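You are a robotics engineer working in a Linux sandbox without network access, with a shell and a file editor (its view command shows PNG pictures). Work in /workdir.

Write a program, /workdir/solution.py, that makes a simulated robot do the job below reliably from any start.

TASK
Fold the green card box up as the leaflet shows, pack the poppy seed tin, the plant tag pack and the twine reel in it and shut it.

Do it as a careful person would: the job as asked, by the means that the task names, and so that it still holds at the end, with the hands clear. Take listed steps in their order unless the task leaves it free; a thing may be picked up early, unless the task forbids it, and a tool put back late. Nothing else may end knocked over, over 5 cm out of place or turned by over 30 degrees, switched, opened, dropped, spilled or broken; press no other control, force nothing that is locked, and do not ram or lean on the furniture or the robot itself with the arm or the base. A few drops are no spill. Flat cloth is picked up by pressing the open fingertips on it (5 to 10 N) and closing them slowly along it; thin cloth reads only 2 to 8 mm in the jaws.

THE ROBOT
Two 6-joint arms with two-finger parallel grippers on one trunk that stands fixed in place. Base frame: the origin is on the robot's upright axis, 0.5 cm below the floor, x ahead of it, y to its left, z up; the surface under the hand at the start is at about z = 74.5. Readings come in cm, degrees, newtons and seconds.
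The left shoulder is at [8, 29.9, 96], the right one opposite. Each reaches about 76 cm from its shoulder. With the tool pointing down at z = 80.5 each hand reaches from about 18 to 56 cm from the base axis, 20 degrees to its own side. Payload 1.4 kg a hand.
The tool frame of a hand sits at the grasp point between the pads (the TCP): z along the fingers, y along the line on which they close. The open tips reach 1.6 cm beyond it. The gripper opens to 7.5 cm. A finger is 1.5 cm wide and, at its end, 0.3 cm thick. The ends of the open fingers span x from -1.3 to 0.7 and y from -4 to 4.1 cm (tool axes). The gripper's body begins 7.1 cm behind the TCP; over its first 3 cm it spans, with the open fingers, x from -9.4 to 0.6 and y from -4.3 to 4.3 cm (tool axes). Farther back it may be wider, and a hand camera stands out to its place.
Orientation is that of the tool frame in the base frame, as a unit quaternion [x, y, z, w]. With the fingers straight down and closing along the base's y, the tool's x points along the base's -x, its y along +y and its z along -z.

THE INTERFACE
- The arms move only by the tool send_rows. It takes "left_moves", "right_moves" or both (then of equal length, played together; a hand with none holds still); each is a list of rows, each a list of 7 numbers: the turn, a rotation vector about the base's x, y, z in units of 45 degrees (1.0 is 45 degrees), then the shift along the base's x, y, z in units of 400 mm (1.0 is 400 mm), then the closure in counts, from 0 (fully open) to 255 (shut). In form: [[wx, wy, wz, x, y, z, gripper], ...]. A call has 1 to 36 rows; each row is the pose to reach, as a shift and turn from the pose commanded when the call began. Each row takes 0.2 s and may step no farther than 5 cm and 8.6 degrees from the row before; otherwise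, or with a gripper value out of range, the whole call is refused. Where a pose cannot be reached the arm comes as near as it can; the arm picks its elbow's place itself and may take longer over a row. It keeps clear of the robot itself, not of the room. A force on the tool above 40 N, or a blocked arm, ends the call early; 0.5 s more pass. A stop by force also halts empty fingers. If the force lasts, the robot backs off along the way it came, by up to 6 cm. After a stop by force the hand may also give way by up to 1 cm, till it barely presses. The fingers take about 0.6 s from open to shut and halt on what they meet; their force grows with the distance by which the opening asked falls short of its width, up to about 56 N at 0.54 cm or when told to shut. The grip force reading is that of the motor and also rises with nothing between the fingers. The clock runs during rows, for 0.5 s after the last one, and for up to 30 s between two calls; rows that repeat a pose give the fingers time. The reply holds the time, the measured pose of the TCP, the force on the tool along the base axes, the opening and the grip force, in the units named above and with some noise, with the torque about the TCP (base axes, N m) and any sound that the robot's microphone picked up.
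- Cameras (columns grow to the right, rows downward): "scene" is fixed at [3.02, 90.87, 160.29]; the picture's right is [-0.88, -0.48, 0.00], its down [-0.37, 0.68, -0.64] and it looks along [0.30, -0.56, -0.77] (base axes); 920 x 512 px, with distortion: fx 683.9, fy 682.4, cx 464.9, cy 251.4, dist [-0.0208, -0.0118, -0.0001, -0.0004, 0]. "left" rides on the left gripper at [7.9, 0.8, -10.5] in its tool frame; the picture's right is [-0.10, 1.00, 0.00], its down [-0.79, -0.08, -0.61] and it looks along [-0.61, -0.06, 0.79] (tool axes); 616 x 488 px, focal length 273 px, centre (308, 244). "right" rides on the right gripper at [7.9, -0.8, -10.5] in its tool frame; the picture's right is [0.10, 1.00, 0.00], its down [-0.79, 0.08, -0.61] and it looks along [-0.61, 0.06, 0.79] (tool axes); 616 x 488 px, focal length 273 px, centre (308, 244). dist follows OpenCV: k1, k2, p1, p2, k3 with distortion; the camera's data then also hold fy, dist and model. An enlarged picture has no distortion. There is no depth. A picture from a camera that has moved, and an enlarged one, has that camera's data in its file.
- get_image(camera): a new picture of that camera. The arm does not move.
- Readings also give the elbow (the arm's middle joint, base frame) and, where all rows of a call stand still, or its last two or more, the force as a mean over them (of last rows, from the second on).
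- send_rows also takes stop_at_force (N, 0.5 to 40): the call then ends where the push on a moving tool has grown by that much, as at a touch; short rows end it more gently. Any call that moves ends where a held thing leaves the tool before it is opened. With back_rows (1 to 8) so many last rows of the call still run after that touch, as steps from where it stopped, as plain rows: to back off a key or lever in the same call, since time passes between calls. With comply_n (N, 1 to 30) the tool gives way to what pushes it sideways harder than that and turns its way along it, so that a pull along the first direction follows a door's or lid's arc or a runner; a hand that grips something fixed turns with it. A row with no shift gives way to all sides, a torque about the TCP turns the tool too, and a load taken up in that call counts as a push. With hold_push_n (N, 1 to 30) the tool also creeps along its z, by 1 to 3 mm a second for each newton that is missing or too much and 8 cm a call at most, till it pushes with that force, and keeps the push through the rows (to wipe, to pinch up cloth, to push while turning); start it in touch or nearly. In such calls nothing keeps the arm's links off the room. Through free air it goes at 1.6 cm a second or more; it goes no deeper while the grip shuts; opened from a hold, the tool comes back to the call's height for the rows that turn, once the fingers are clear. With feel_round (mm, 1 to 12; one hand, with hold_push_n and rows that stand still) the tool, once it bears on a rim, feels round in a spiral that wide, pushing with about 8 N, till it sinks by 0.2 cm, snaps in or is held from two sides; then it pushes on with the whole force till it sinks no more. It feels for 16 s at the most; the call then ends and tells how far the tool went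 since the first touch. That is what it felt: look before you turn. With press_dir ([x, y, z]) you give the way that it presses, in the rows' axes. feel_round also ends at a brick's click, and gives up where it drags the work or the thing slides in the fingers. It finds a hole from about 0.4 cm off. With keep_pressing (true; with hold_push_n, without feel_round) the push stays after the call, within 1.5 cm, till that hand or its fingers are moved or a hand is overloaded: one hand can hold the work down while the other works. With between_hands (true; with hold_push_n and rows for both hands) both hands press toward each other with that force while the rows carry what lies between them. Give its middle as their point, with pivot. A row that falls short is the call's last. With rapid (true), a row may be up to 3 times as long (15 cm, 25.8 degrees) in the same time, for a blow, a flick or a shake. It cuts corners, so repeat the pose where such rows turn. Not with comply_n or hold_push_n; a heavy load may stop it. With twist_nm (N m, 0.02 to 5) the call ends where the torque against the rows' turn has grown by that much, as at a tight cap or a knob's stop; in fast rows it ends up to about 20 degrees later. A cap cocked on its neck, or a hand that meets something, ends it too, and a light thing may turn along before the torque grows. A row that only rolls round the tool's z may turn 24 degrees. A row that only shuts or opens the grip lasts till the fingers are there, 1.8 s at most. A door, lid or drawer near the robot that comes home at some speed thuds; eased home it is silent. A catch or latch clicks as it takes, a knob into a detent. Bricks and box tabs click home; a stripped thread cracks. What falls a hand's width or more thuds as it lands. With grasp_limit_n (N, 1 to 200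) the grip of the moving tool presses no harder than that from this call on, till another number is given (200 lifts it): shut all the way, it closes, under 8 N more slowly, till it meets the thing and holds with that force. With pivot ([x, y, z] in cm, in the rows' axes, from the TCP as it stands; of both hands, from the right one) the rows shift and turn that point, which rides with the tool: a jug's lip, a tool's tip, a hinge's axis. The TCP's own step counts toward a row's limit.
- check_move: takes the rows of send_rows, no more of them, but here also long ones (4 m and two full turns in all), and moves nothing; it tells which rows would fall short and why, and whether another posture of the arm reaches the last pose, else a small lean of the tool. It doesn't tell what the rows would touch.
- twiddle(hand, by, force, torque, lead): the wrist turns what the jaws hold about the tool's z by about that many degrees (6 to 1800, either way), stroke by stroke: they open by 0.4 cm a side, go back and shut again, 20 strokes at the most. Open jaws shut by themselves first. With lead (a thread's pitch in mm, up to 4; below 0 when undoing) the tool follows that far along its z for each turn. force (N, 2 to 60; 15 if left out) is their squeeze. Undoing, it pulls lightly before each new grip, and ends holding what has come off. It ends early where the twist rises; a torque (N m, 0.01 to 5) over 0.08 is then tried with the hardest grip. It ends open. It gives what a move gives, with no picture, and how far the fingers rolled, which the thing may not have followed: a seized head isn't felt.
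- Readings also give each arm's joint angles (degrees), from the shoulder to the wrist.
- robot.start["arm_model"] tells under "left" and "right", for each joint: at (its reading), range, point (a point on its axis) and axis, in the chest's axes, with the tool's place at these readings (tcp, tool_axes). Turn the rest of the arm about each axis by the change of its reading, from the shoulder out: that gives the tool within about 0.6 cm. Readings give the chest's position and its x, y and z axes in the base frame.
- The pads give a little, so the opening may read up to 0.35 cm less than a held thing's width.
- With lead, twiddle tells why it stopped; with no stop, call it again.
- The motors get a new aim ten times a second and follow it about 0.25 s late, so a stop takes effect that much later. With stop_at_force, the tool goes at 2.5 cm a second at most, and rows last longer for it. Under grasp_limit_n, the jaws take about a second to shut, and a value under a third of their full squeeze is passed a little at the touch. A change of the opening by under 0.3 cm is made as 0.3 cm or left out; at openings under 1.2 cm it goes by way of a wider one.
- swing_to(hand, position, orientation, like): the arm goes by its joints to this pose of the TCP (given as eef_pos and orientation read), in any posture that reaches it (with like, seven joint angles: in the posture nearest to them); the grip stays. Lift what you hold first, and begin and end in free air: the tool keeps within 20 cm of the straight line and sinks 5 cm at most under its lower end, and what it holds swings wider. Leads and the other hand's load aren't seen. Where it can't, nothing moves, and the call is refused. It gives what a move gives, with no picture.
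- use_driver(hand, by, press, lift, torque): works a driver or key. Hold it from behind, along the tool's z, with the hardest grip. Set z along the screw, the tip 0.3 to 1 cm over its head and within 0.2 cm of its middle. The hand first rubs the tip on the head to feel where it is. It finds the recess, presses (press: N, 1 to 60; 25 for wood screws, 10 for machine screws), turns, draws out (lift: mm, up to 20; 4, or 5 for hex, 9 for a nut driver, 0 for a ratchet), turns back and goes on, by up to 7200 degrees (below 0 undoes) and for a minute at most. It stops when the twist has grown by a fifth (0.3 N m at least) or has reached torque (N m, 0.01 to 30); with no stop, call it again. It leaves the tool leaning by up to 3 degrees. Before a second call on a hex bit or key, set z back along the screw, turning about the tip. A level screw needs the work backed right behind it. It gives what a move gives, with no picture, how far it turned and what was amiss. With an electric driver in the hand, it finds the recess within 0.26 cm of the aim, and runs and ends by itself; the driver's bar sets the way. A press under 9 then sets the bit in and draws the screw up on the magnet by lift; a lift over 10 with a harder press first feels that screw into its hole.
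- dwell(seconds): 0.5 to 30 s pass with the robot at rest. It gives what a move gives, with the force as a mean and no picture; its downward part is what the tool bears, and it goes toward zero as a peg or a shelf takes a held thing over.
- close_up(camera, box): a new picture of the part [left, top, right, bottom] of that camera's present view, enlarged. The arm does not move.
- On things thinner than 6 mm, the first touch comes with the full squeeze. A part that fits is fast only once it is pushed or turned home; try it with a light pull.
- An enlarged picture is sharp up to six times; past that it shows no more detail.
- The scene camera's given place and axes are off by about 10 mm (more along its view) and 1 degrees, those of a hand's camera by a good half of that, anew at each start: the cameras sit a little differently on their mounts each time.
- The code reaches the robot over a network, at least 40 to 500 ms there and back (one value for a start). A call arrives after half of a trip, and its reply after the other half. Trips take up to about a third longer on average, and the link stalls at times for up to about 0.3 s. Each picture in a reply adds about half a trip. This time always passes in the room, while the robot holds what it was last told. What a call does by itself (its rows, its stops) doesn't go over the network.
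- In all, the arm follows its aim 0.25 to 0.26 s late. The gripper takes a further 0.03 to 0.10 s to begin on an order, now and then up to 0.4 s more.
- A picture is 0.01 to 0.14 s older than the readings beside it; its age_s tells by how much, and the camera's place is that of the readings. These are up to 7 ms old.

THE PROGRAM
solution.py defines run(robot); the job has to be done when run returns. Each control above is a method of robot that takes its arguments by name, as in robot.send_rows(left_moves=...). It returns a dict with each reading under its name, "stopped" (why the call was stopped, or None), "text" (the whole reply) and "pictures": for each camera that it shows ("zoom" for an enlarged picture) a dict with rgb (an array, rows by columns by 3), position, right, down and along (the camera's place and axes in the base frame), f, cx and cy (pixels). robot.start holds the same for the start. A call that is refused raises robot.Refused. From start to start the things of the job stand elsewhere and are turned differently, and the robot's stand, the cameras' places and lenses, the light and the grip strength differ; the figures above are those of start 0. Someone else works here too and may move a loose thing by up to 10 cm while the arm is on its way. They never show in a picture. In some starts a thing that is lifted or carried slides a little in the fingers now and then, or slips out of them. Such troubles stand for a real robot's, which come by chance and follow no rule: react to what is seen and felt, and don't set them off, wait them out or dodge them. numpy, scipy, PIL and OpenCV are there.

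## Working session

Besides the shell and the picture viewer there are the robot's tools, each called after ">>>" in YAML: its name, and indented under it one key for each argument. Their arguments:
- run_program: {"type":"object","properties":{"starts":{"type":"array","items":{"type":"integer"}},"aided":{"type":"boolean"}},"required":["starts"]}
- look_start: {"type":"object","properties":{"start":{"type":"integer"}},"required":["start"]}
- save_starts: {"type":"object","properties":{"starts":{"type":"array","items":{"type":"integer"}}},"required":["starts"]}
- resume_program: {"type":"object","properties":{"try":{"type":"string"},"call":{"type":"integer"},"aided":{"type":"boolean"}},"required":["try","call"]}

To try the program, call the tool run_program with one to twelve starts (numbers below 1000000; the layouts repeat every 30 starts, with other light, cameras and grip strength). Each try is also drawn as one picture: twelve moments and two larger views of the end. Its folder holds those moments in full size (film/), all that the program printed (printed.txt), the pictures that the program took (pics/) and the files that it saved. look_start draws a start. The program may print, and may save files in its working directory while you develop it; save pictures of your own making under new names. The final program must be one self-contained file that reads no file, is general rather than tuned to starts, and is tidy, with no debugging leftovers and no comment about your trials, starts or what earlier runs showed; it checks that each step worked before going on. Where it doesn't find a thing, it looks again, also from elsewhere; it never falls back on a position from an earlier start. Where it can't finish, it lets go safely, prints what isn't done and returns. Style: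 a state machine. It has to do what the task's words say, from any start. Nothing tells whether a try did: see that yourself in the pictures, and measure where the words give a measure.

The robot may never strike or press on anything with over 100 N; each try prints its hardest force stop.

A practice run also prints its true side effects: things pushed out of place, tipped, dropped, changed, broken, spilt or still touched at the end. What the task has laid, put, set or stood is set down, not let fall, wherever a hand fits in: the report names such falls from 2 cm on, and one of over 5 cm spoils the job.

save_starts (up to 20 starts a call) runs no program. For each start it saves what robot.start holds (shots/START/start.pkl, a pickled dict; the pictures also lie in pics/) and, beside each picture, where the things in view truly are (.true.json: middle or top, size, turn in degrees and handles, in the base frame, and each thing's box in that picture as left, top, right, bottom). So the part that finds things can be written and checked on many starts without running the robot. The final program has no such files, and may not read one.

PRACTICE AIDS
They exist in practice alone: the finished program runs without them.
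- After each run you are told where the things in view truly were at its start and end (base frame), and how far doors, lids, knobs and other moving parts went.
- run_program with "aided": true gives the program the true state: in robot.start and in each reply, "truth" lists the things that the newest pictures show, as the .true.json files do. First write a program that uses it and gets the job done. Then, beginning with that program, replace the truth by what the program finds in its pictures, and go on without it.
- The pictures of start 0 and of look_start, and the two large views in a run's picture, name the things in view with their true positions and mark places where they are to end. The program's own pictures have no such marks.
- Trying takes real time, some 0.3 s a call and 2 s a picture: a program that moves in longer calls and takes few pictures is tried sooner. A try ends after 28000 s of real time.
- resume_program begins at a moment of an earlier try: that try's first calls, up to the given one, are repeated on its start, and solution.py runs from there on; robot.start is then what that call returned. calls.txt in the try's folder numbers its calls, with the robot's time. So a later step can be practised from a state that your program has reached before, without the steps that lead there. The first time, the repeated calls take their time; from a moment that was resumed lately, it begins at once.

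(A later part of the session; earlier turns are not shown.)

```bash
cd /workdir/dev; cat ops.py
```

```text
def sided(name, s):
    return name + ("+" if s > 0 else "-")


def touch(box, panel, spot, T, gap=0.0, finger=0):
    """Tip place at which a finger (+1, -1, or 0 for both shut) bears on the outer face of a panel at spot."""
    R, p = box.frame(panel)
    pts = np.vstack([FINGER * [1, f, 1] for f in ((finger,) if finger else (1, -1))]) @ T.T @ R
    over = inside(PANELS[panel][3], pts[:, :2] + spot)
    depth = pts[over, 2].max() if over.any() else 0.0
    return p + R @ [*spot, -HALF - depth] - T[:, 1] * finger * gap / 2


NO_FORCE = np.zeros(3)
HELD, FREE, UNKNOWN = (0.2, 0.2, 0.01, 1), (2, 2, 0.01, 5), (3, 3, 1, 10)  # how far the box may be off: x, y, z, turn
SIGHT = np.array([-0.28, 0.0, 0.96])


class Moves:
    """Ways of the hands about the box."""

    def __init__(s, bot):
        s.bot, s.box, s.holder, s.calibrated = bot, None, None, False

    def other(s, arm):
        return s.bot.left if arm is s.bot.right else s.bot.right

    def leaning(s, arm, extra):
        """A lean of the hand toward its shoulder."""
        return rot(heading(azimuth([6 - s.box.p[0], 30 * arm.side - s.box.p[1]]) + 90), extra)

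    def T(s, arm, yaw, lean=0.0, toward=0.0, extra=0.0):
        """A hand posture in the box's frame, mirrored for the right arm."""
        return s.leaning(arm, extra) @ s.box.R @ tool(yaw * arm.side, lean, toward * arm.side)

    def within_reach(s, arm, make, most=35):
        """The waypoints make(extra) for the least extra lean that brings them all within reach."""
        for extra in range(0, most, 4):
            ways = make(extra)
            if min(arm.margin(w["p"], w["R"]) for w in ways) > 6:
                return ways
        raise Trouble(f"the {arm.name} hand cannot reach {np.round(ways[0]['p'])}")

    def above(s, p, height):
        return np.array([p[0], p[1], max(p[2], s.box.p[2] + height)])

    def over(s, arm, p, R):
        """The place above p that is clear of the box, drawn in toward the shoulder as far as reach asks."""
        height = max(9.0, 2 + max(s.box.on(name, *corner)[2] for name in PANELS for corner in PANELS[name][3]) - s.box.p[2])
        places = [s.above(p, height) + heading(azimuth([6 - p[0], 30 * arm.side - p[1]])) * d for d in np.arange(0, 8, 0.5)]
        return next((place for place in places if arm.margin(place, R) > 4), places[0])

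    def travel(s, arm, way):
        """Waypoints that rise clear of the box, swing over and come down to way."""
        p, R = arm.target()
        return [dict(p=s.over(arm, p, R), force=NO_FORCE), dict(p=s.over(arm, way["p"], way["R"]), R=way["R"], gap=way.get("gap", 0), swing=True), way]

    def post(s, arm, place, facing, lean):
        """Bring the open hand to place(T), leaning to the side that its camera is on."""
        def make(extra):
            T = s.leaning(arm, extra) @ tool(facing * arm.side, lean, facing * arm.side)
            return [dict(p=place(T), R=T, gap=7.5)]
        way, = s.within_reach(arm, make)
        s.let_go(arm)
        if np.linalg.norm(way["p"] - arm.target()[0]) > 2:
            arm.move(*s.travel(arm, way), rest=1, step=3.5, turn=7)

    def aim(s, arm, target, facing=125, lean=22, distance=42):
        """Bring the hand to where its camera looks past the fingers at target."""
        distance = min(distance, 9 + math.hypot(target[0] - 6, target[1] - 30 * arm.side))
        s.post(arm, lambda T: target + T @ (TIP - CAM_P[arm.name] - distance * SIGHT), facing, lean)

    def aside(s, arm):
        s.post(arm, lambda T: np.maximum(s.box.p + [-4, 23 * arm.side, 18], [31, -50, 0]), 130, 30)

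    def park(s, arm):
        s.post(arm, lambda T: np.array([30, 32 * arm.side, 96.0]), 150, 10)

    def look(s, arm, loose=None):
        """Bring the model of the box up to date with the cameras of the free hands."""
        s.aim(arm, s.box.p)
        arms = [arm] if s.holder else [arm, s.other(arm)]
        for idle in arms[1:]:
            s.aside(idle)
        s.see(arms, HELD if s.holder else FREE if s.calibrated else UNKNOWN, loose)

    def see(s, arms, pose, loose=None):
        box, fitting, sought = locate_box([arm.view() for arm in arms], s.box, pose, (0.3, 0.15) if s.calibrated else (3, 0.7), loose or {})
        if fitting < max(25, 0.2 * sought):
            raise Trouble("the box is not to be seen")
        s.box = box

    def hold(s, arm, u, v, posture, force, brace=(0, 0), gap=0.0, alone=True):
        """Press the base on to the table with the fingertips."""
        s.let_go(arm)
        if alone:
            s.aside(s.other(arm))
        p = s.box.at(u, arm.side * v, HALF + 0.15 + gap / 2 * math.sin(math.radians(posture[1])))
        way, = s.within_reach(arm, lambda extra: [dict(p=p, R=s.T(arm, *posture, extra), gap=gap)])
        arm.move(*s.travel(arm, dict(way, p=p + 1.2 * Z)), dict(way, n=2), dict(force=-force * Z, n=2), dict(force=s.box.R @ [*brace, -force]))
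        s.holder = arm

    def let_go(s, arm):
        if s.holder is arm:
            s.holder = None
            arm.move(dict(force=NO_FORCE, n=2), dict(p=arm.target()[0] + 2 * Z, n=2))

    def drag(s, arms, place, turn):
        """Slide the flat blank under the fingertips to a place; two hands also turn it."""
        shift, strokes = np.r_[place - s.box.p[:2], 0], {}
        steps = np.linspace(0, 1, 3 + int(np.linalg.norm(shift) + abs(turn) / 5))
        for arm in arms:
            places = [s.box.p + shift * t + rot(Z, turn * (t - 0.5)) @ [-5.5, 11 * arm.side * (len(arms) - 1), 0.3] for t in steps]
            strokes[arm] = s.within_reach(arm, lambda extra: [dict(p=p, R=s.leaning(arm, extra) @ tool(180 - 12 * arm.side, 15, 90 * arm.side)) for p in places], 50)
        s.bot.play({arm: arm.plan([*s.travel(arm, dict(ways[0], p=ways[0]["p"] + 2 * Z)), dict(p=ways[0]["p"] - (0.3 if s.calibrated else 1.2) * Z, n=6)])
                    for arm, ways in strokes.items()})
        for arm, ways in strokes.items():
            down, stroke = (arm.tip()[0] - ways[0]["p"]) * Z, ways[-1]["p"] - ways[0]["p"]
            pull = heading(azimuth(stroke)) * min(3.8, 1.8 + 0.35 * np.linalg.norm(stroke))
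            strokes[arm] = [dict(w, p=w["p"] + down, force=pull - 5 * Z) for w in ways]
            s.note("drag", arm)
        s.bot.play({arm: arm.plan(ways) for arm, ways in strokes.items()}, rest=1)
        s.bot.play({arm: arm.plan([dict(p=arm.tip()[0], force=NO_FORCE, n=2), dict(p=arm.tip()[0] + 3 * Z, n=3)]) for arm in arms})
        s.box = s.box.moved(shift, turn)

    def prise(s, arm, panel, crease, spot, inward, posture, gap, push, lift, angle):
        """Lift a flat panel by pressing a fingertip against its cut edge and carrying that edge up."""
        spot, inward = np.array(spot), np.array(inward, float)

        def make(extra):
            T, ahead = rot(s.box.R[:, 1], -extra) @ s.T(arm, *posture), s.box.R @ [*inward, 0]
            ends = np.vstack([(FINGER[FINGER[:, 2] == 0] + [0, gap / 2, 0]) * [1, f, 1] for f in (1, -1)]) @ T.T
            ends = ends[ends[:, 2] < ends[:, 2].min() + 0.3]
            lead = ahead * (ends @ ahead).max() + Z * ends[:, 2].min()

            def way(th, along, z, force, n):
                box = s.box.but({crease: th})
                R, p = box.frame(panel)
                return dict(p=p + R @ [*(spot + inward * along), z] - lead, R=T, gap=gap, force=R @ force, n=n, box=box, axes=R)
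            ways = [way(0, -0.55, 1.5, [0, 0, 0], 1), way(0, -0.55, -HALF, [0, 0, 0], 3), way(0, -0.55, -HALF, [0, 0, -4], 2),
                    way(0, 0.3, -HALF, [*inward * push, -3], 5), way(0, 0.3, -HALF, [*inward * push, 0], 4)]
            return ways + [way(th, 0.3, -HALF, [*inward * push, lift * min(1, th / 12)], 2) for th in np.arange(4, angle + 1, 4.0)]
        ways = s.within_reach(arm, make)
        arm.move(*s.travel(arm, ways[0]))
        arm.move(*ways[1:3])
        arm.move(ways[3])
        arm.move(ways[4])
        s.note("bite", arm)
        s.follow(arm, ways[5:] + ways[-1:] * 2, 5, 3, (0, 0, 1))
        s.note("prise", arm)
        s.bot.wait(1.0)
        arm.move(dict(p=ways[-1]["p"] - s.box.R @ [*inward * 2.0, 0], force=np.zeros(3), n=3))

    def sweep(s, arm, panel, spot, states, posture, force, gap=0.0):
        """Waypoints at which a fingertip bears on spot while the box goes through these states (crease angles)."""
        states = [st if isinstance(st, dict) else {panel: st} for st in states]

        def make(extra):
            ways = []
            for state in states:
                box, th = s.box.but(state), state.get(panel)
                T, axes = s.T(arm, *(posture(th) if callable(posture) else posture), extra), box.frame(panel)[0]
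                p = touch(box, panel, spot(th) if callable(spot) else spot, T, gap, -np.sign(gap * T[:, 1] @ axes[:, 2]))
                ways.append(dict(p=s.above(p, 0.35), R=T, gap=gap, force=axes[:, 2] * force, box=box, axes=axes))
            return ways
        return s.within_reach(arm, make)

    def follow(s, arm, ways, most=5.0, chunk=3, free=(1, 1, 1)):
        """Go through waypoints in short stages, adding up to most newtons where the card holds the fingers back."""
        more = np.zeros(3)
        for i in range(0, len(ways), chunk):
            part = ways[i:i + chunk]
            axes = part[-1]["axes"]
            for _ in range(4):
                arm.move(*[dict(w, force=w["force"] + w["axes"] @ more) for w in part])
                more += 0.7 * arm.shortfall(axes, free)
                more *= min(1.0, most / (np.linalg.norm(more) + 1e-9))
                if (arm.target()[0] - arm.tip()[0]) @ axes[:, 2] < 0.6 or np.linalg.norm(more) > most - 0.01:
                    break
                part = [dict(part[-1], n=1)]
            if (arm.target()[0] - arm.tip()[0]) @ axes[:, 2] > 2.5:
                s.note("stuck", arm)
                raise Trouble("the card does not give way")

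    def prise_side(s, arm):
        panel = sided("side", arm.side)
        s.prise(arm, panel, panel, (-1.5, 14.39 * arm.side), (0, -arm.side), (180, 12, 90), 4.0, 11, 4.5, 40)
        s.look(arm, {panel: (14,)})

    def fold_side(s, arm):
        panel, sd = sided("side", arm.side), arm.side
        ways = s.sweep(arm, panel, (-1, 12.7 * sd), np.linspace(20, 142, 19), (180, 40, 90), 3.5)
        arm.move(*s.travel(arm, dict(p=s.box.at(-1, 15.6 * sd, 0.6), R=ways[0]["R"], gap=0)))
        if s.box.angles[panel] < 30:
            depth = min(1.2, 6.2 * math.sin(math.radians(s.box.angles[panel])) - 0.45)
            first = s.sweep(arm, panel, lambda th: (-1, sd * (14.39 - depth * math.cos(math.radians(50 - th)))), np.linspace(s.box.angles[panel], 65, 12), (180, 40, 90), 4)
            push = -s.box.R[:, 1] * sd * 4
            arm.move(dict(p=s.box.at(-1, 15.3 * sd, 0), force=-2 * Z, n=2), dict(p=s.box.at(-1, (14.5 - 0.65 * depth) * sd, 0), force=push - Z, n=4))
            s.note("under", arm)
            s.follow(arm, [dict(w, force=w["force"] - w["axes"][:, 1] * sd * 3, n=2) for w in first], 5, 2, (0, 0, 1))
            s.note("first", arm)
        arm.move(dict(ways[0], n=4, force=NO_FORCE))
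        s.follow(arm, ways[1:] + ways[-1:] * 6)
        s.note("over", arm)
        s.bot.wait(4.0)
        arm.move(*[dict(w, force=NO_FORCE) for w in ways[:4:-2]])
        s.box = s.box.but({panel: 82})
        s.look(arm, {panel: (10, 35, 60)})

    def fold_front_ear(s, arm):
        panel = sided("fear", arm.side)

        def spot(th):
            return -11.0, arm.side * np.interp(th, [0, 70], [10.5, 11.5])

        def posture(th):
            return np.interp(th, [0, 45], [180, 222]), np.interp(th, [30, 75, 105], [12, 20, 10]), np.interp(th, [0, 70], [90, 155])
        s.fold_ear(arm, panel, s.sweep(arm, panel, spot, np.linspace(-15, 115, 14), posture, 0.7, 3.0), 7, 72)

    def fold_back_ear(s, arm):
        panel = sided("bear", arm.side)
        s.fold_ear(arm, panel, s.sweep(arm, panel, (10.0, arm.side * 12.0), np.linspace(-20, 152, 18), (180, 6, 90), 0.7), 8, 86)

    def fold_ear(s, arm, panel, ways, back_to, rest):
        arm.move(*s.travel(arm, dict(ways[0], force=NO_FORCE, box=s.box)))
        s.follow(arm, ways[1:] + ways[-1:] * 2, 1, 3)
        s.note("ear", arm)
        s.bot.wait(3.0)
        arm.move(*[dict(w, force=NO_FORCE) for w in ways[back_to:][::-1]])
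        s.box = s.box.but({panel: rest})
        s.look(arm, {panel: (5, 30, 55)})

    def carried(s, panel, spot, T, boxes, **more):
        """Waypoints of a hand that has pinched a panel at spot, as the box goes through these states."""
        grip = s.box.frame(panel)[0].T @ T
        return [dict(p=box.on(panel, *spot), R=box.frame(panel)[0] @ grip, box=box, axes=box.frame(panel)[0], **more) for box in boxes]

    def pinch(s, arm, way, gap, via=()):
        """Come in from above, or along the fingers by way of other postures, and shut them on the card."""
        first, *more = [dict(p=w["p"] - 4.2 * w["R"][:, 2], R=w["R"], gap=gap) for w in via] or [dict(p=way["p"] + 4 * Z, R=way["R"], gap=gap)]
        s.park(s.other(arm))
        arm.move(*s.travel(arm, first), *more, dict(p=[way, *via][-1]["p"], n=4), dict(p=way["p"], gap=0, n=5), rest=2)
        s.note("pinch", arm)
        if not 0.08 < arm.opening() < 0.7:
            raise Trouble("the fingers have not got hold of the card")

    def unpinch(s, arm, gap, out=Z):
        arm.move(dict(force=NO_FORCE), dict(gap=gap, n=4), dict(p=arm.target()[0] + 4 * out, n=3))

    def tilt_front(s, arm):
        """Break the front crease by tipping the box over it while the front wall stays on the table."""
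        panel = sided("side", arm.side)
        T = rot(s.box.R[:, 0], arm.side * (s.box.angles[panel] - 90)) @ s.T(arm, 180, 18, 0)
        flat = s.box.but({"front": 0})
        ways = s.carried(panel, (-4.2, 11.2 * arm.side), T, [flat.but({"front": th}, "front") for th in np.linspace(0, 52, 12)], force=-4 * Z)
        s.pinch(arm, ways[0], 2.5)
        arm.move(*ways)
        s.note("tilt", arm)
        s.bot.wait(3.0)
        arm.move(*ways[::-1])
        s.unpinch(arm, 2.5)
        s.box = s.box.but({"front": 23})
        s.look(arm, {"front": (5,)})

    def roll_front(s, arm):
        sd = arm.side
        spot = (-15.3, 5.3 * sd)

        def make(extra):
            T, ways = s.T(arm, 90, 33, 90, extra), []
            finger = np.sign(T[:, 1] @ s.box.R[:, 0])
            for turn in np.arange(20, 271, 10.0):
                bend = max(np.interp(turn, [20, 50], [0, 10]), turn - 90)
                top = min(0.85 * bend, 90)
                box = s.box.but({"front": turn - bend, "top": top, "inner": bend - top})
                pad = touch(box, "inner", spot, T, 0, finger)
                reach = (s.box.R.T @ (pad - s.box.p))[0] + 6.81
                gap = 0.0 if turn < 90 else float(np.clip(reach + np.interp(turn, [180, 220], [1.0, 0]), 0, 7.5))
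                normal = box.frame("inner")[0][:, 2]
                force = normal * np.interp(turn, [90, 120], [2, 4])
                if turn > 180:
                    force = -np.interp(turn, [190, 230, 270], [4.5, 5, 6]) * Z + s.box.R[:, 0] * 2
                ways.append(dict(p=s.above(pad - T[:, 1] * finger * gap / 2, 0.3), R=T, gap=gap, force=force, box=box, n=1 + (turn > 180), axes=box.frame("inner")[0]))
            return ways
        ways = s.within_reach(arm, make)
        if s.box.angles["top"] > 30:
            # A wall that has sprung back keeps its bends: the near finger stands it up, then the far one steps on the inner wall.
            behind = [dict(ways[0], p=s.box.at(u + 3.75, spot[1], z), gap=7.5, force=NO_FORCE, box=s.box) for u, z in ((-12, 3.2), (-8, 3.4), (-6.8, 3.6), (-6.9, 4.4))]
            rising, bending, sinking = behind[:2], behind[2:], [dict(ways[18], force=NO_FORCE, n=5)] + ways[18:23]
        else:
            rising, bending, sinking = ways[:8], ways[8:17], ways[17:23]
        arm.move(*s.travel(arm, dict(rising[0], p=rising[0]["p"] - s.box.R[:, 0], force=NO_FORCE, box=s.box)), grasp_limit_n=14)
        s.follow(arm, rising, 4, 3)
        s.holder.move(dict(p=s.holder.target()[0] + s.box.R[:, 1] * sd * 1.1, gap=4.5, n=6), rest=3, grasp_limit_n=5)
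        s.note("clamp", s.holder)
        s.follow(arm, bending, 4, 3)
        s.holder.move(dict(p=s.holder.target()[0] + s.box.R[:, 1] * -sd * 0.5, gap=6.4, n=3), rest=1, grasp_limit_n=200)
        arm.move(*sinking, rest=1)
        s.note("roll", arm)
        arm.move(dict(force=-9 * Z, n=2), rest=1)
        s.note("low", arm)
        arm.move(dict(p=s.box.at(-6.3, spot[1], 0.6), force=-3 * Z, gap=0, n=6), rest=5, grasp_limit_n=200)
        s.note("squeeze", arm)
        s.box = s.box.but({"front": 90, "top": 80, "inner": 100, "side+": 89, "side-": 89, "fear+": 90, "fear-": 90})
        for squeeze in (8, 10, 12):
            arm.move(dict(gap=0), rest=3, grasp_limit_n=squeeze)
            arm.move(dict(p=s.box.at(-6.3, spot[1], 0.3), force=-2 * squeeze * Z, n=4), rest=2)
            s.note("stroke", arm)
            arm.move(dict(force=-3 * Z, n=2))
            if s.bot.clicks >= 2:
                break
            arm.move(dict(gap=1.4, force=NO_FORCE, n=3), dict(p=s.box.at(-6.3, spot[1], 1.5), n=3), dict(gap=0, n=3))
        s.hold(s.holder, 3.5, 5.5, (173, 20, 90), 12, alone=False)
        arm.move(dict(gap=3.0, force=NO_FORCE, n=4), grasp_limit_n=200)

    def lock_front(s, arm):
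        T = s.T(arm, 90, 38, 160)
        p = s.box.at(-5.85, 3.0 * arm.side, 4.9) - T @ [-0.4, -0.75 * np.sign(T[:, 1] @ s.box.R[:, 0]), -2.6]
        arm.move(dict(p=s.above(arm.target()[0], 7)), dict(p=s.above(p, 7), R=T, gap=0), dict(p=p + 1.5 * Z), dict(p=p, n=2))
        for force in (8, 16, 24):
            if force < 20 or s.bot.clicks < 2:
                arm.move(dict(force=s.box.R @ [-0.2 * force, 0, -force], n=2), rest=1)
                s.note("press", arm)
        s.bot.wait(3.0)
        arm.move(dict(force=NO_FORCE, n=2), dict(p=p + 2 * Z, n=2))
        s.box = s.box.but({"top": 88, "inner": 92})

    def tilt_back(s, arm):
        """Stand the box on its back wall: the hand turns with it half the way, then the card swivels between the pads."""
        def make(extra):
            ways = []
            for th in np.arange(0, 89, 4.0):
                box, T = s.box.but({"back": 0}).but({"back": th}, "back"), s.T(arm, 180, 36 - min(th, 52 - extra), 180)
                ways.append(dict(p=box.on(sided("side", arm.side), 5.2, 12.7 * arm.side), R=T, box=box,
                                 force=s.box.R @ [1.5, 0, -7] * min(1, th / 36)))
            return ways
        ways = s.within_reach(arm, make)
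        s.pinch(arm, ways[0], 2.5)
        arm.move(*ways[:14])
        s.note("half", arm)
        arm.move(*[dict(w, n=2) for w in ways[14:]], rest=1, grasp_limit_n=20)
        s.bot.wait(6.0)
        s.note("tilt", arm)
        arm.move(*[dict(w, force=-Z) for w in ways[:12:-1]])
        s.note("back", arm)
        arm.move(*[dict(w, force=-Z) for w in ways[12::-1]], grasp_limit_n=200)
        s.note("down", arm)
        s.box = s.box.but({"back": 38, "lid": 0.5})
        s.unpinch(arm, 2.5)
        s.look(arm, {"back": (5, 20, 50)})

    def slide(s, arm, place, turn):
        """Take the box by its right side and slide it to a place and heading."""
        start, shift = azimuth(s.box.R[:, 0]), np.r_[place - s.box.p[:2], 0]
        if np.linalg.norm(shift) < 1 and abs(turn - start) < 3:
            return
        steps = np.linspace(0, 1, 2 + int(max(abs(turn - start) / 5, np.linalg.norm(shift))))
        boxes = [s.box.moved(shift * t, (turn - start) * t) for t in steps]
        ways = s.within_reach(arm, lambda extra: s.carried("side-", (0, -12.2), s.T(arm, 180, 0, 0, extra), boxes))
        s.pinch(arm, ways[0], 2.5)
        arm.move(*ways, rest=1)
        s.box = boxes[-1]
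        s.unpinch(arm, 2.5)
        s.look(arm)

    def fold_flap(s, arm, panel, spot, facing, last, lean, swivel, shift=0.0, sink=0.0):
        """Pinch a flap of the raised lid and turn it far over, while the box bears on the table and swivels along."""
        out, back, rest = np.cross(Z, [*PANELS[panel][2], 0]), s.box.angles["back"], 0.635 * (last - 11)
        first = max(30, s.box.angles[panel])

        def make(extra):
            grip = rot(Z, lean + math.copysign(extra, lean)) @ np.array([np.cross(out, facing * Z), facing * Z, -out]).T

            def way(th, t=0.0, sunk=0.0, z=0.0):
                box = s.box.moved(shift * t, swivel * t).but({"back": back - sunk}).but({"back": back, panel: th}, "back")
                return dict(p=box.on(panel, *spot, z), R=box.frame(panel)[0] @ grip, box=box)
            return ([way(th, z=-1.0) for th in np.linspace(90, first, 4)] + [way(first + (last - first) * t, t, sink * t) for t in np.linspace(0, 1, 26)]
                    + [way(last + (rest - last) * t, 1, sink * (1 - t)) for t in np.linspace(0, 1, 12)])
        ways = s.within_reach(arm, make, 17)
        s.pinch(arm, ways[4], 7.0, ways[:4])
        arm.move(*[dict(w, force=-Z) for w in ways[4:30]])
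        s.note("over", arm)
        s.bot.wait(15.0)
        arm.move(*ways[30:])
        s.box = ways[-1]["box"]
        s.unpinch(arm, 3.0, -arm.target()[1][:, 2])
        s.look(arm, {panel: (10, 35, 60, 85)})

    def pack(s, arm, foot, width, across, slot):
        """Carry a thing from its foot point to a slot of the box; across is the heading of its width, None if it is round."""
        places = foot + 0.45 * Z, s.box.at(*slot, HALF + 0.45)

        def make(extra):
            homes = [azimuth([6 - p[0], 30 * arm.side - p[1]]) for p in places]
            yaws = homes if across is None else [across + 90 * arm.side, azimuth(s.box.R[:, 0]) + 90 * arm.side]
            return [dict(p=p + up * Z, R=tool(yaw, extra, yaw)) for up in (0, 7) for p, yaw in zip(places, yaws)]
        take, put, lifted, over = s.within_reach(arm, make, 46)
        arm.move(*s.travel(arm, dict(take, p=take["p"] - 4.5 * take["R"][:, 2], gap=7.5)), rest=1)
        arm.view()
        arm.move(dict(take, n=5, gap=min(7.5, width + 2.5)), rest=1)
        arm.move(dict(gap=0, n=3), rest=4, grasp_limit_n=12)
        s.note("grip", arm)
        arm.move(lifted, dict(over, swing=True), dict(put, p=put["p"] + 1.5 * Z, n=5), dict(put, force=-2 * Z, n=4), rest=1, step=1.5)
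        s.note("put", arm)
        arm.move(dict(gap=width + 0.7, force=NO_FORCE, n=3), rest=2, grasp_limit_n=200)
        arm.move(over)
        arm.view()

    def shut(s, arm, v=4.0):
        holder = s.other(arm)
        T = s.T(holder, 125, 55, 125)
        p = s.box.at(-6.2, holder.side * 7.5, 4.85) - T @ [0.45, 0, -0.6]
        holder.move(*s.travel(holder, dict(p=p + 1.5 * Z, R=T, gap=0)), dict(p=p, n=3), dict(force=-18 * Z, n=3))
        s.holder, spot = holder, (20.7, v * arm.side)

        def way(back, lid, tuck=None, lean=0.0, gap=7.5):
            box = s.box.but({"back": back, "lid": lid, "tuck": tuck or s.box.angles["tuck"]})
            far = box.on("lid", *spot, -HALF) if lid else box.on("lid", 23.71, spot[1]) + s.box.R @ [HALF, 0, -3.4]
            if tuck:
                span = s.box.R.T @ (far - box.on("tuck", 26.5, spot[1], -HALF))
                lean, gap = math.degrees(math.atan2(span[2], span[0])), np.linalg.norm(span)
            T = s.T(arm, 90, lean, 180)
            normal = box.frame("lid")[0][:, 2]
            return dict(p=far - T[:, 1] * np.sign(T[:, 1] @ s.box.R[:, 0]) * gap / 2, R=T, gap=gap, box=box, axes=tool(0) if lid > 61 else box.frame("lid")[0],
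                        force=s.box.R @ [-0.7, 0, -2.3] if lid > 61 else normal * 2.3 if lid else -s.box.R[:, 0] * back / 70)
        ways = [way(b, 0, lean=np.interp(b, [30, 70], [10, 0])) for b in np.linspace(s.box.angles["back"], 90, 12)] + [way(90, th) for th in np.arange(4, 49, 4.0)]
        arm.move(*s.travel(arm, dict(ways[0], p=ways[0]["p"] + s.box.R[:, 0] * 1.5, force=NO_FORCE)))
        s.follow(arm, ways[:12], 2, 4)
        s.note("up", arm)
        s.follow(arm, ways[12:], 2, 5)
        s.note("half", arm)
        arm.move(dict(way(90, 47, 120), n=8), rest=1)
        s.follow(arm, [way(90, 48, 120)], 3, 1)
        s.note("corner", arm)
        s.let_go(holder)
        holder.move(dict(p=s.box.at(-7, -19, 7.5), R=s.T(holder, 90, 52, 90)))
        s.box = s.box.but({"back": 89, "lid": 42, "tuck": 140, "bear+": 89, "bear-": 89})
        s.aim(holder, s.box.p, 115, 40, 36)
        s.see([holder], FREE, {"lid": (), "tuck": ()})
        for th in (57, 66, 75):
            s.follow(arm, [way(90, th + d, 120) for d in (-6, -3, 0)], 3, 3, (0, 0, 1))
            s.note("down", arm)
        arm.move(*[way(90, 76 + 5 * t, lean=43 * (1 - t), gap=3.1 + 2.9 * t) for t in np.linspace(0, 1, 9)])
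        s.note("open", arm)
        s.box = s.box.but({"back": 88, "lid": 82, "tuck": 92})
        s.see([holder], FREE, {"lid": ()})
        arm.move(*[way(90, th, gap=6) for th in np.linspace(80, 90, 8)], dict(force=-10 * Z, n=4), rest=8)
        s.note("home", arm)
        arm.move(*[way(90, th, gap=6) for th in np.linspace(90, 76, 8)], rest=3)
        s.note("out", arm)
        s.box = s.box.but({"back": 88, "lid": 94, "tuck": 85})
        s.see([holder], FREE, {"lid": (80,)})
```

```bash
cd /workdir/dev; cat cal.py job.py aid.py
```

```text
CALIBRATION_POSES = [((2, 7, 9), (180, 40, 90)), ((-3, 2, 8), (130, 15, 150)), ((4, -2, 9), (215, 12, 215)), ((0, 12, 8), (180, 0, 90))]


def calibrate(sightings, box):
    """Set the arms' joint offsets and camera mounts from sightings of the flat blank; returns the blank and the misfit.

    A sighting holds the joint angles, the view as fitted to the blank, and the point it fixes best, in the camera's axes."""
    tips = {arm: finger_tips([view for _, view, _ in seen]) for arm, seen in sightings.items()}

    def misfit(x):
        turn, out = rot(Z, x[24]), []
        for arm, y in zip(sightings, (x[:12], x[12:24])):
            out += [y[:6] / 1.2, y[6:9] / 0.5, y[9:] / 0.6]
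            for q, view, ahead in sightings[arm]:
                R, p = arm.camera(q, y[:6], y[6:])
                out += [np.degrees(logr(turn @ view.R @ R.T)) / 0.3,
                        (x[25:] + turn @ (view.p + view.R @ ahead - box.p) - p - R @ ahead) / (0.1 + 0.004 * np.linalg.norm(ahead))]
            d = (TIP_MARKS - CAM_P[arm.name] - y[9:]) @ (rotv(np.radians(y[6:9])) @ CAM_R[arm.name])
            out.append((d[:, :2] / d[:, 2:] * view.f + view.centre + 0.5 - tips[arm]).ravel() / 0.5)
        return np.concatenate(out)
    fit = least_squares(misfit, np.r_[np.zeros(25), box.p], loss="soft_l1", f_scale=2.5)
    for arm, y in zip(sightings, (fit.x[:12], fit.x[12:24])):
        arm.off, arm.mount = y[:6], y[6:]
    return box.moved(fit.x[25:] - box.p, fit.x[24]), np.mean(fit.fun ** 2)


SLOTS = {"poppy seed tin": (2.2, -4.0), "plant tag pack": (-2.3, 0.6), "twine reel": (2.2, 4.8)}


class Job(Dev):
    """The states of the job. Each does one step, checks it and returns the state to go on with."""

    def __init__(s, bot):
        super().__init__(bot)
        s.left, s.right = bot.arms
        s.tray_y = None
        s.packed = []

    def find_blank(s):
        views = [View(s.bot.picture(camera)) for camera in ("scene", "left", "right")]
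        s.box = search_box(views, Box(np.eye(3), np.array([0, 0, 74.5])), range(-180, 180, 10))
        s.look(s.left)
        return s.find_tray

    def find_tray(s):
        s.aim(s.right, s.box.p - 27 * Y, 110, 5, 38)
        s.right.view()
        s.tray_y = s.true_tray()
        return s.place_blank

    def place_blank(s):
        turn, place = -azimuth(s.box.R[:, 0]), np.array([36.5, s.tray_y + 23.8])
        if abs(turn) > 35:
            place = np.array([38, s.tray_y + 25])
        off = np.linalg.norm(place - s.box.p[:2])
        if s.calibrated and off < 1.6 and abs(turn) < 4 and s.box.p[1] > place[1] - 0.8:
            return s.right_side
        if not s.calibrated and off < 2.5 and abs(turn) < 8:
            return s.calibrate
        if np.linalg.norm(s.box.p[:2] - [6, -30]) > 67 and off > 2:
            s.aside(s.right)
            s.drag([s.left], place, 0)
        else:
            s.drag([s.left, s.right], place, np.clip(turn, -40, 40))
        s.aside(s.right)
        s.look(s.left)
        return s.place_blank

    def calibrate(s):
        sightings = {arm: [] for arm in s.bot.arms}

        def sight(arm, near):
            _, (view,), fitting, sought = fit_box([arm.view()], s.box, (0.001,) * 4, None, (3, 2), (40, 30, 20, 12, 8, 5, 3, 3, 3))
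            print('sight', arm.name, fitting.sum(), sought.sum())
            if fitting.sum() > max(30, 0.3 * sought.sum()):
                sightings[arm].append((arm.q(), view, 14 * Z if near else view.R.T @ (s.box.p - view.p)))
        for arm in s.bot.arms:
            s.aim(arm, s.box.p)
            sight(arm, False)
            for (u, v, z), posture in CALIBRATION_POSES:
                inward = heading(azimuth([6 - s.box.p[0], 30 * arm.side - s.box.p[1]]))
                way, = s.within_reach(arm, lambda extra: [dict(p=s.box.at(u, v * arm.side, z) + inward * extra / 4, R=s.T(arm, *posture, extra), gap=7.5)], 46)
                arm.move(*s.travel(arm, way), rest=1)
                sight(arm, True)
            s.aside(arm)
            sight(arm, False)
        if min(map(len, sightings.values())) < 4:
            return s.find_blank
        s.box, misfit = calibrate(sightings, s.box)
        s.calibrated = misfit < 4
        s.calnote(misfit)
        s.look(s.left)
        return s.find_tray

    def side(s, arm):
        """Raise a side's edge from the table and fold the side up; tells whether it stands."""
        panel = sided("side", arm.side)
        for _ in range(4):
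            if s.box.angles[panel] < 8:
                s.prise_side(arm)
        if s.box.angles[panel] >= 8:
            s.fold_side(arm)
        return s.box.angles[panel] > 70

    def right_side(s):
        s.hold(s.left, 1.5, 3, (160, 26, 97), 24, (0, -5))
        return s.left_side if s.side(s.right) else s.right_side

    def left_side(s):
        s.hold(s.right, 1.5, 2.5, (170, 32, 96), 24, (0, 5))
        return s.left_front_ear if s.side(s.left) else s.left_side

    def left_front_ear(s):
        s.slide(s.left, (42.5, s.tray_y + 20.5), 0)
        s.hold(s.right, 1.5, 2.5, (170, 32, 96), 24, (0, 5))
        s.fold_front_ear(s.left)
        return s.right_front_ear if s.box.angles["fear+"] > 55 else s.left_front_ear

    def right_front_ear(s):
        s.hold(s.left, 2.0, 4.0, (168, 24, 82), 27, (-7, 0))
        s.fold_front_ear(s.right)
        return s.front_crease if s.box.angles["fear-"] > 55 else s.right_front_ear

    def front_crease(s):
        s.let_go(s.left)
        s.tilt_front(s.left)
        return s.front_wall if s.box.angles["front"] > 15 else s.front_crease

    def front_wall(s):
        s.hold(s.left, 4.5, 8.3, (173, 7, 263), 22, (-3, 0), 7.5)
        s.bot.clicks = 0
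        s.roll_front(s.right)
        return s.front_tabs

    def front_tabs(s):
        if not s.holder:
            s.hold(s.left, 3.5, 5.5, (173, 20, 90), 12)
        s.lock_front(s.right)
        s.right.move(dict(p=s.box.at(-4, -12, 8)))
        s.aside(s.right)
        s.let_go(s.left)
        s.look(s.left, {"front": (52, 45), "top": (52, 10), "inner": (60, 5)})
        if s.box.angles["front"] < 75:
            return s.front_wall
        return s.left_back_ear if s.bot.clicks >= 2 or DRY else s.front_tabs

    def left_back_ear(s):
        s.slide(s.left, (35, s.tray_y + 21), 0)
        s.hold(s.right, -2.5, 4, (180, 28, 90), 10)
        s.fold_back_ear(s.left)
        return s.right_back_ear if s.box.angles["bear+"] > 65 else s.left_back_ear

    def right_back_ear(s):
        s.hold(s.left, -2.5, 4, (180, 28, 90), 10)
        s.fold_back_ear(s.right)
        return s.back_wall if s.box.angles["bear-"] > 65 else s.right_back_ear

    def back_wall(s):
        s.let_go(s.left)
        s.tilt_back(s.left)
        return s.left_wing if s.box.angles["back"] > 25 else s.back_wall

    def left_wing(s):
        s.slide(s.left, (31.5, max(9, s.tray_y + 20)), 16)
        s.fold_flap(s.left, "wing+", (19.8, 11.2), -1, 157, 12, -50, 3 * Y)
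        return s.right_wing if s.box.angles["wing+"] > 70 else s.left_wing

    def right_wing(s):
        s.slide(s.left, (32.5, max(16, s.tray_y + 21)), -42)
        s.fold_flap(s.left, "wing-", (19.8, -11.2), 1, 157, -10, 0)
        return s.tuck if s.box.angles["wing-"] > 70 else s.right_wing

    def tuck(s):
        s.slide(s.left, (32.5, max(16, s.tray_y + 21)), -44)
        s.fold_flap(s.right, "tuck", (25.5, -4.5), 1, 130, -24, 8, sink=8)
        return s.goods if s.box.angles["tuck"] > 55 else s.tuck

    def goods(s):
        s.slide(s.left, (37.5, max(10, s.tray_y + 20)), 0)
        s.aside(s.left)
        for name, slot in SLOTS.items():
            s.aim(s.right, np.array([s.true_thing("plant tag pack")[0][0] if name != 'twine reel' else 42, s.tray_y, s.box.p[2]]), 110, 5, 38)
            s.right.view()
            s.pack(s.right, *s.true_thing(name), slot)
            s.look(s.right)
        return s.lid

    def lid(s):
        s.shut(s.left)
        return s.finish

    def finish(s):
        s.aside(s.left)
        s.look(s.right)
import pickle, builtins, time
TRUE = {'left side': 'side+', 'right side': 'side-', 'left front ear': 'fear+', 'right front ear': 'fear-', 'left back ear': 'bear+', 'right back ear': 'bear-', 'front wall': 'front', 'wall top': 'top', 'inner wall': 'inner', 'back wall': 'back', 'lid': 'lid', 'left lid wing': 'wing+', 'right lid wing': 'wing-', 'lid flap': 'tuck', 'tuck': 'tuck'}
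LOG = []; SEEN = {}; SAVES = {}; LOOKS = []; DRY = False
def print(*a):
    if not DRY:
        with open('notes.txt', 'a') as f: builtins.print(*a, file=f)
    if a and a[0] in ('FAIL', 'END'): builtins.print(*a)
def truth_box(truth):
    T = {t['name']: t for t in truth}
    if 'green card box' not in T: return None
    ref = {'left side': (0, 9.66), 'right side': (0, -9.66), 'front wall': (-6.66, 0), 'back wall': (6.66, 0)}
    A = [(0, 0)]; B = [T['green card box']['centre']]
    for k, v in ref.items():
        if 'green card box ' + k in T: A.append(v); B.append(T['green card box ' + k]['pivot'])
    A = np.array(A, float); B = np.array(B); a = A - A.mean(0); b = B[:, :2] - B[:, :2].mean(0)
    yaw = math.atan2((a[:, 0] * b[:, 1] - a[:, 1] * b[:, 0]).sum(), (a * b).sum()) if len(A) > 2 else math.radians(T['green card box']['yaw'] + 90)
    z = (B[:, 2].mean() + np.mean(T['green card box']['foot_top_z'])) / 2
    return Box(Rz(yaw), np.r_[B[:, :2].mean(0) - Rz(yaw)[:2, :2] @ A.mean(0), z], {**dict.fromkeys(PANELS, 0.), **{TRUE[t['name'][15:]]: t['now'] for t in truth if t['name'][15:] in TRUE}})
class DevBot(Bot):
    n = 0; truth = []; tag = ''; npic = 0
    def call(s, name, **args):
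        r = Bot.call(s, name, **args); s.n += 1
        if name == 'check_move':
            if 'short' in r['text']: print('CHECK', s.n, r['text'][:230])
            return r
        if r.get('truth'): s.truth = list({**{t['name']: t for t in s.truth}, **{t['name']: t for t in r['truth']}}.values())
        s.npic += name == 'get_image'
        LOG.append((s.n, name, s.tag, {k: v for k, v in r.items() if k != 'pictures'}, {c: {a: b for a, b in p.items() if a != 'rgb'} for c, p in (r.get('pictures') or {}).items()} if name == 'get_image' else {},
                    {a.name: dict(q=joints_of(r, a.name) if a.name + '_joint angles' in r else a.q(), aim=a.aim, off=a.off, mount=a.mount, gap=a.gap) for a in s.arms}))
        extra = [l for l in r.get('text', '').split('\n') if l and 'joints allow' not in l and not l.startswith(('time_s', 'left_', 'right_', 'chest'))]
        if extra and name in ('send_rows', 'dwell'): print('TEXT', s.n, str(extra).replace('; the commanded pose is now the measured one', '').replace('the held thing left the tool', 'left'))
        return r
    def angles(s):
        return {TRUE.get(t['name'][15:], t['name']): t['now'] for t in s.truth if 'now' in t}
class Dev(Moves):
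    shift = (np.eye(3), np.zeros(3))
    def note(s, tag, arm):
        if DRY: return
        p = s.box.R.T @ (arm.tip()[0] - s.box.p); e = s.box.R.T @ (arm.tip()[0] - arm.target()[0]); r = s.bot.last
        b = [t for t in s.bot.truth if t['name'] == 'green card box']
        now = {k: round(v) for k, v in s.bot.angles().items()}
        if b: now['box'] = (*b[0]['centre'][:2], b[0]['yaw'] + 90, b[0]['tilt'])
        ch = ['%s %s' % kv for kv in now.items() if SEEN.get(kv[0], 0) != kv[1]]; SEEN.update(now)
        print(s.bot.n, tag, arm.name[0], p.round(1), 'e', e.round(1), 'F', np.round(r[arm.name + '_ft_force']).astype(int), 'g', r[arm.name + '_opening'], *ch)
    def calnote(s, misfit):
        t = truth_box(s.bot.truth)
        if t: s.shift = s.box.R @ t.R.T, s.box.p - t.p
        print('CAL', round(misfit, 2), s.shift[1].round(2), round(azimuth(s.shift[0][:, 0]), 1), [np.r_[a.off, a.mount].round(1) for a in s.bot.arms])
    def see(s, arms, pose, loose=None):
        if DRY:
            s.box = s.box.but({k: v[0] for k, v in (loose or {}).items() if v == (14,)}); return
        prior, t0 = s.box, time.time()
        views = [a.view() for a in arms]
        box, good, n = locate_box(views, s.box, pose, (0.3, 0.15) if s.calibrated else (3, 0.7), loose or {})
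        t = truth_box(s.bot.truth); msg = ''
        if t:
            t = Box(s.shift[0] @ t.R, t.p + s.shift[1], t.angles)
            msg = 'err %s %.1f %s' % ((box.p - t.p).round(2), azimuth((box.R @ t.R.T)[:, 0]), ' '.join('%s %.0f/%.0f' % (k, box.angles[k], t.angles[k]) for k in NAMES if k in (loose or {}) or abs(box.angles[k] - t.angles[k]) > 4))
        LOOKS.append(dict(tag=s.bot.tag, npic=s.bot.npic, cams=[(v.R, v.p, v.f) for v in views], prior=vars(prior), true=t and vars(t), pose=pose, loose=loose, cal=s.calibrated))
        print(s.bot.n, 'LOOK', len(LOOKS) - 1, '%d/%d' % (good, n), box.p.round(1), round(azimuth(box.R[:, 0])), msg or {k: round(box.angles[k]) for k in loose or {}})
        if CHEAT and s.calibrated:
            s.box = Box(t.R, np.r_[t.p[:2], s.box.p[2]], {k: (v or .01) if box.angles[k] else 0. for k, v in t.angles.items()})
        else:
            if good < max(25, 0.2 * n): raise Trouble("the box is not to be seen")
            s.box = box
    def true_thing(s, name):
        t = [t for t in s.bot.truth if t['name'] == name]
        t = t[0] if t else dict(centre=[{'t': 57, 'po': 41, 'pl': 49}[name[:1 + (name[0] == 'p')]], s.tray_y, 0], size=[3.5 if 'tag' in name else 5] * 2, yaw=-90, foot_top_z=[s.box.p[2] + .25, 0])
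        return np.r_[t['centre'][:2], t['foot_top_z'][0]] + s.shift[1], min(t['size'][:2]), t['yaw'] + 90 if 'tag' in name else None
    def true_tray(s):
        P = np.array([s.true_thing(n)[0][:2] for n in SLOTS]); return np.polyval(np.polyfit(*P.T, 1), P[:, 0].mean() + np.array([-13, 13])).max()
    def save(s, name, k):
        st = dict(name=name, n=s.bot.n, clicks=s.bot.clicks, box=s.box and vars(s.box), holder=s.holder and s.holder.name, extra={k: v for k, v in vars(s).items() if k not in ('bot', 'box', 'holder', 'left', 'right')},
                  arms={a.name: {k: v for k, v in vars(a).items() if k != 'bot'} for a in s.bot.arms}, truth=s.bot.truth, last={k: v for k, v in s.bot.last.items() if k != 'pictures'})
        SAVES[name + (str(k) if k > 1 else '')] = pickle.dumps(st); s.bot.tag = name; print('==', name, k, s.bot.n, 't', s.bot.last.get('time_s'))
    def load(s, st):
        s.box = Box(**st['box']); s.bot.n = st['n']; s.bot.clicks = st['clicks']; s.bot.truth = st['truth']; vars(s).update(st['extra']); s.holder = st['holder'] and getattr(s, st['holder'])
        for a in s.bot.arms: vars(a).update(st['arms'][a.name])
def run(robot):
    np.set_printoptions(suppress=True, linewidth=200)
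    if RESUME:
        st = pickle.loads(bytes.fromhex(RESUME)); robot.start = {**st['last'], **robot.start}
        s = Job(DevBot(robot)); s.load(st); state = getattr(s, st['name'])
    else:
        s = Job(DevBot(robot)); s.bot.truth = robot.start.get('truth', []); state = s.find_blank
    if DRY: state = DRY(s)
    tries = {}
    try:
        while state:
            name = state.__name__; tries[name] = tries.get(name, 0) + 1
            s.save(name, tries[name])
            if name == UNTIL: break
            if tries[name] > (12 if name == 'place_blank' else 3): raise Trouble('tries')
            state = state()
    except Trouble as e:
        if DRY: raise
        print('FAIL', s.bot.tag, repr(e))
    finally:
        if not DRY:
            for n, d in (('log', LOG), ('saves', SAVES), ('looks', LOOKS)): pickle.dump(d, open(n + '.pkl', 'wb'))
```

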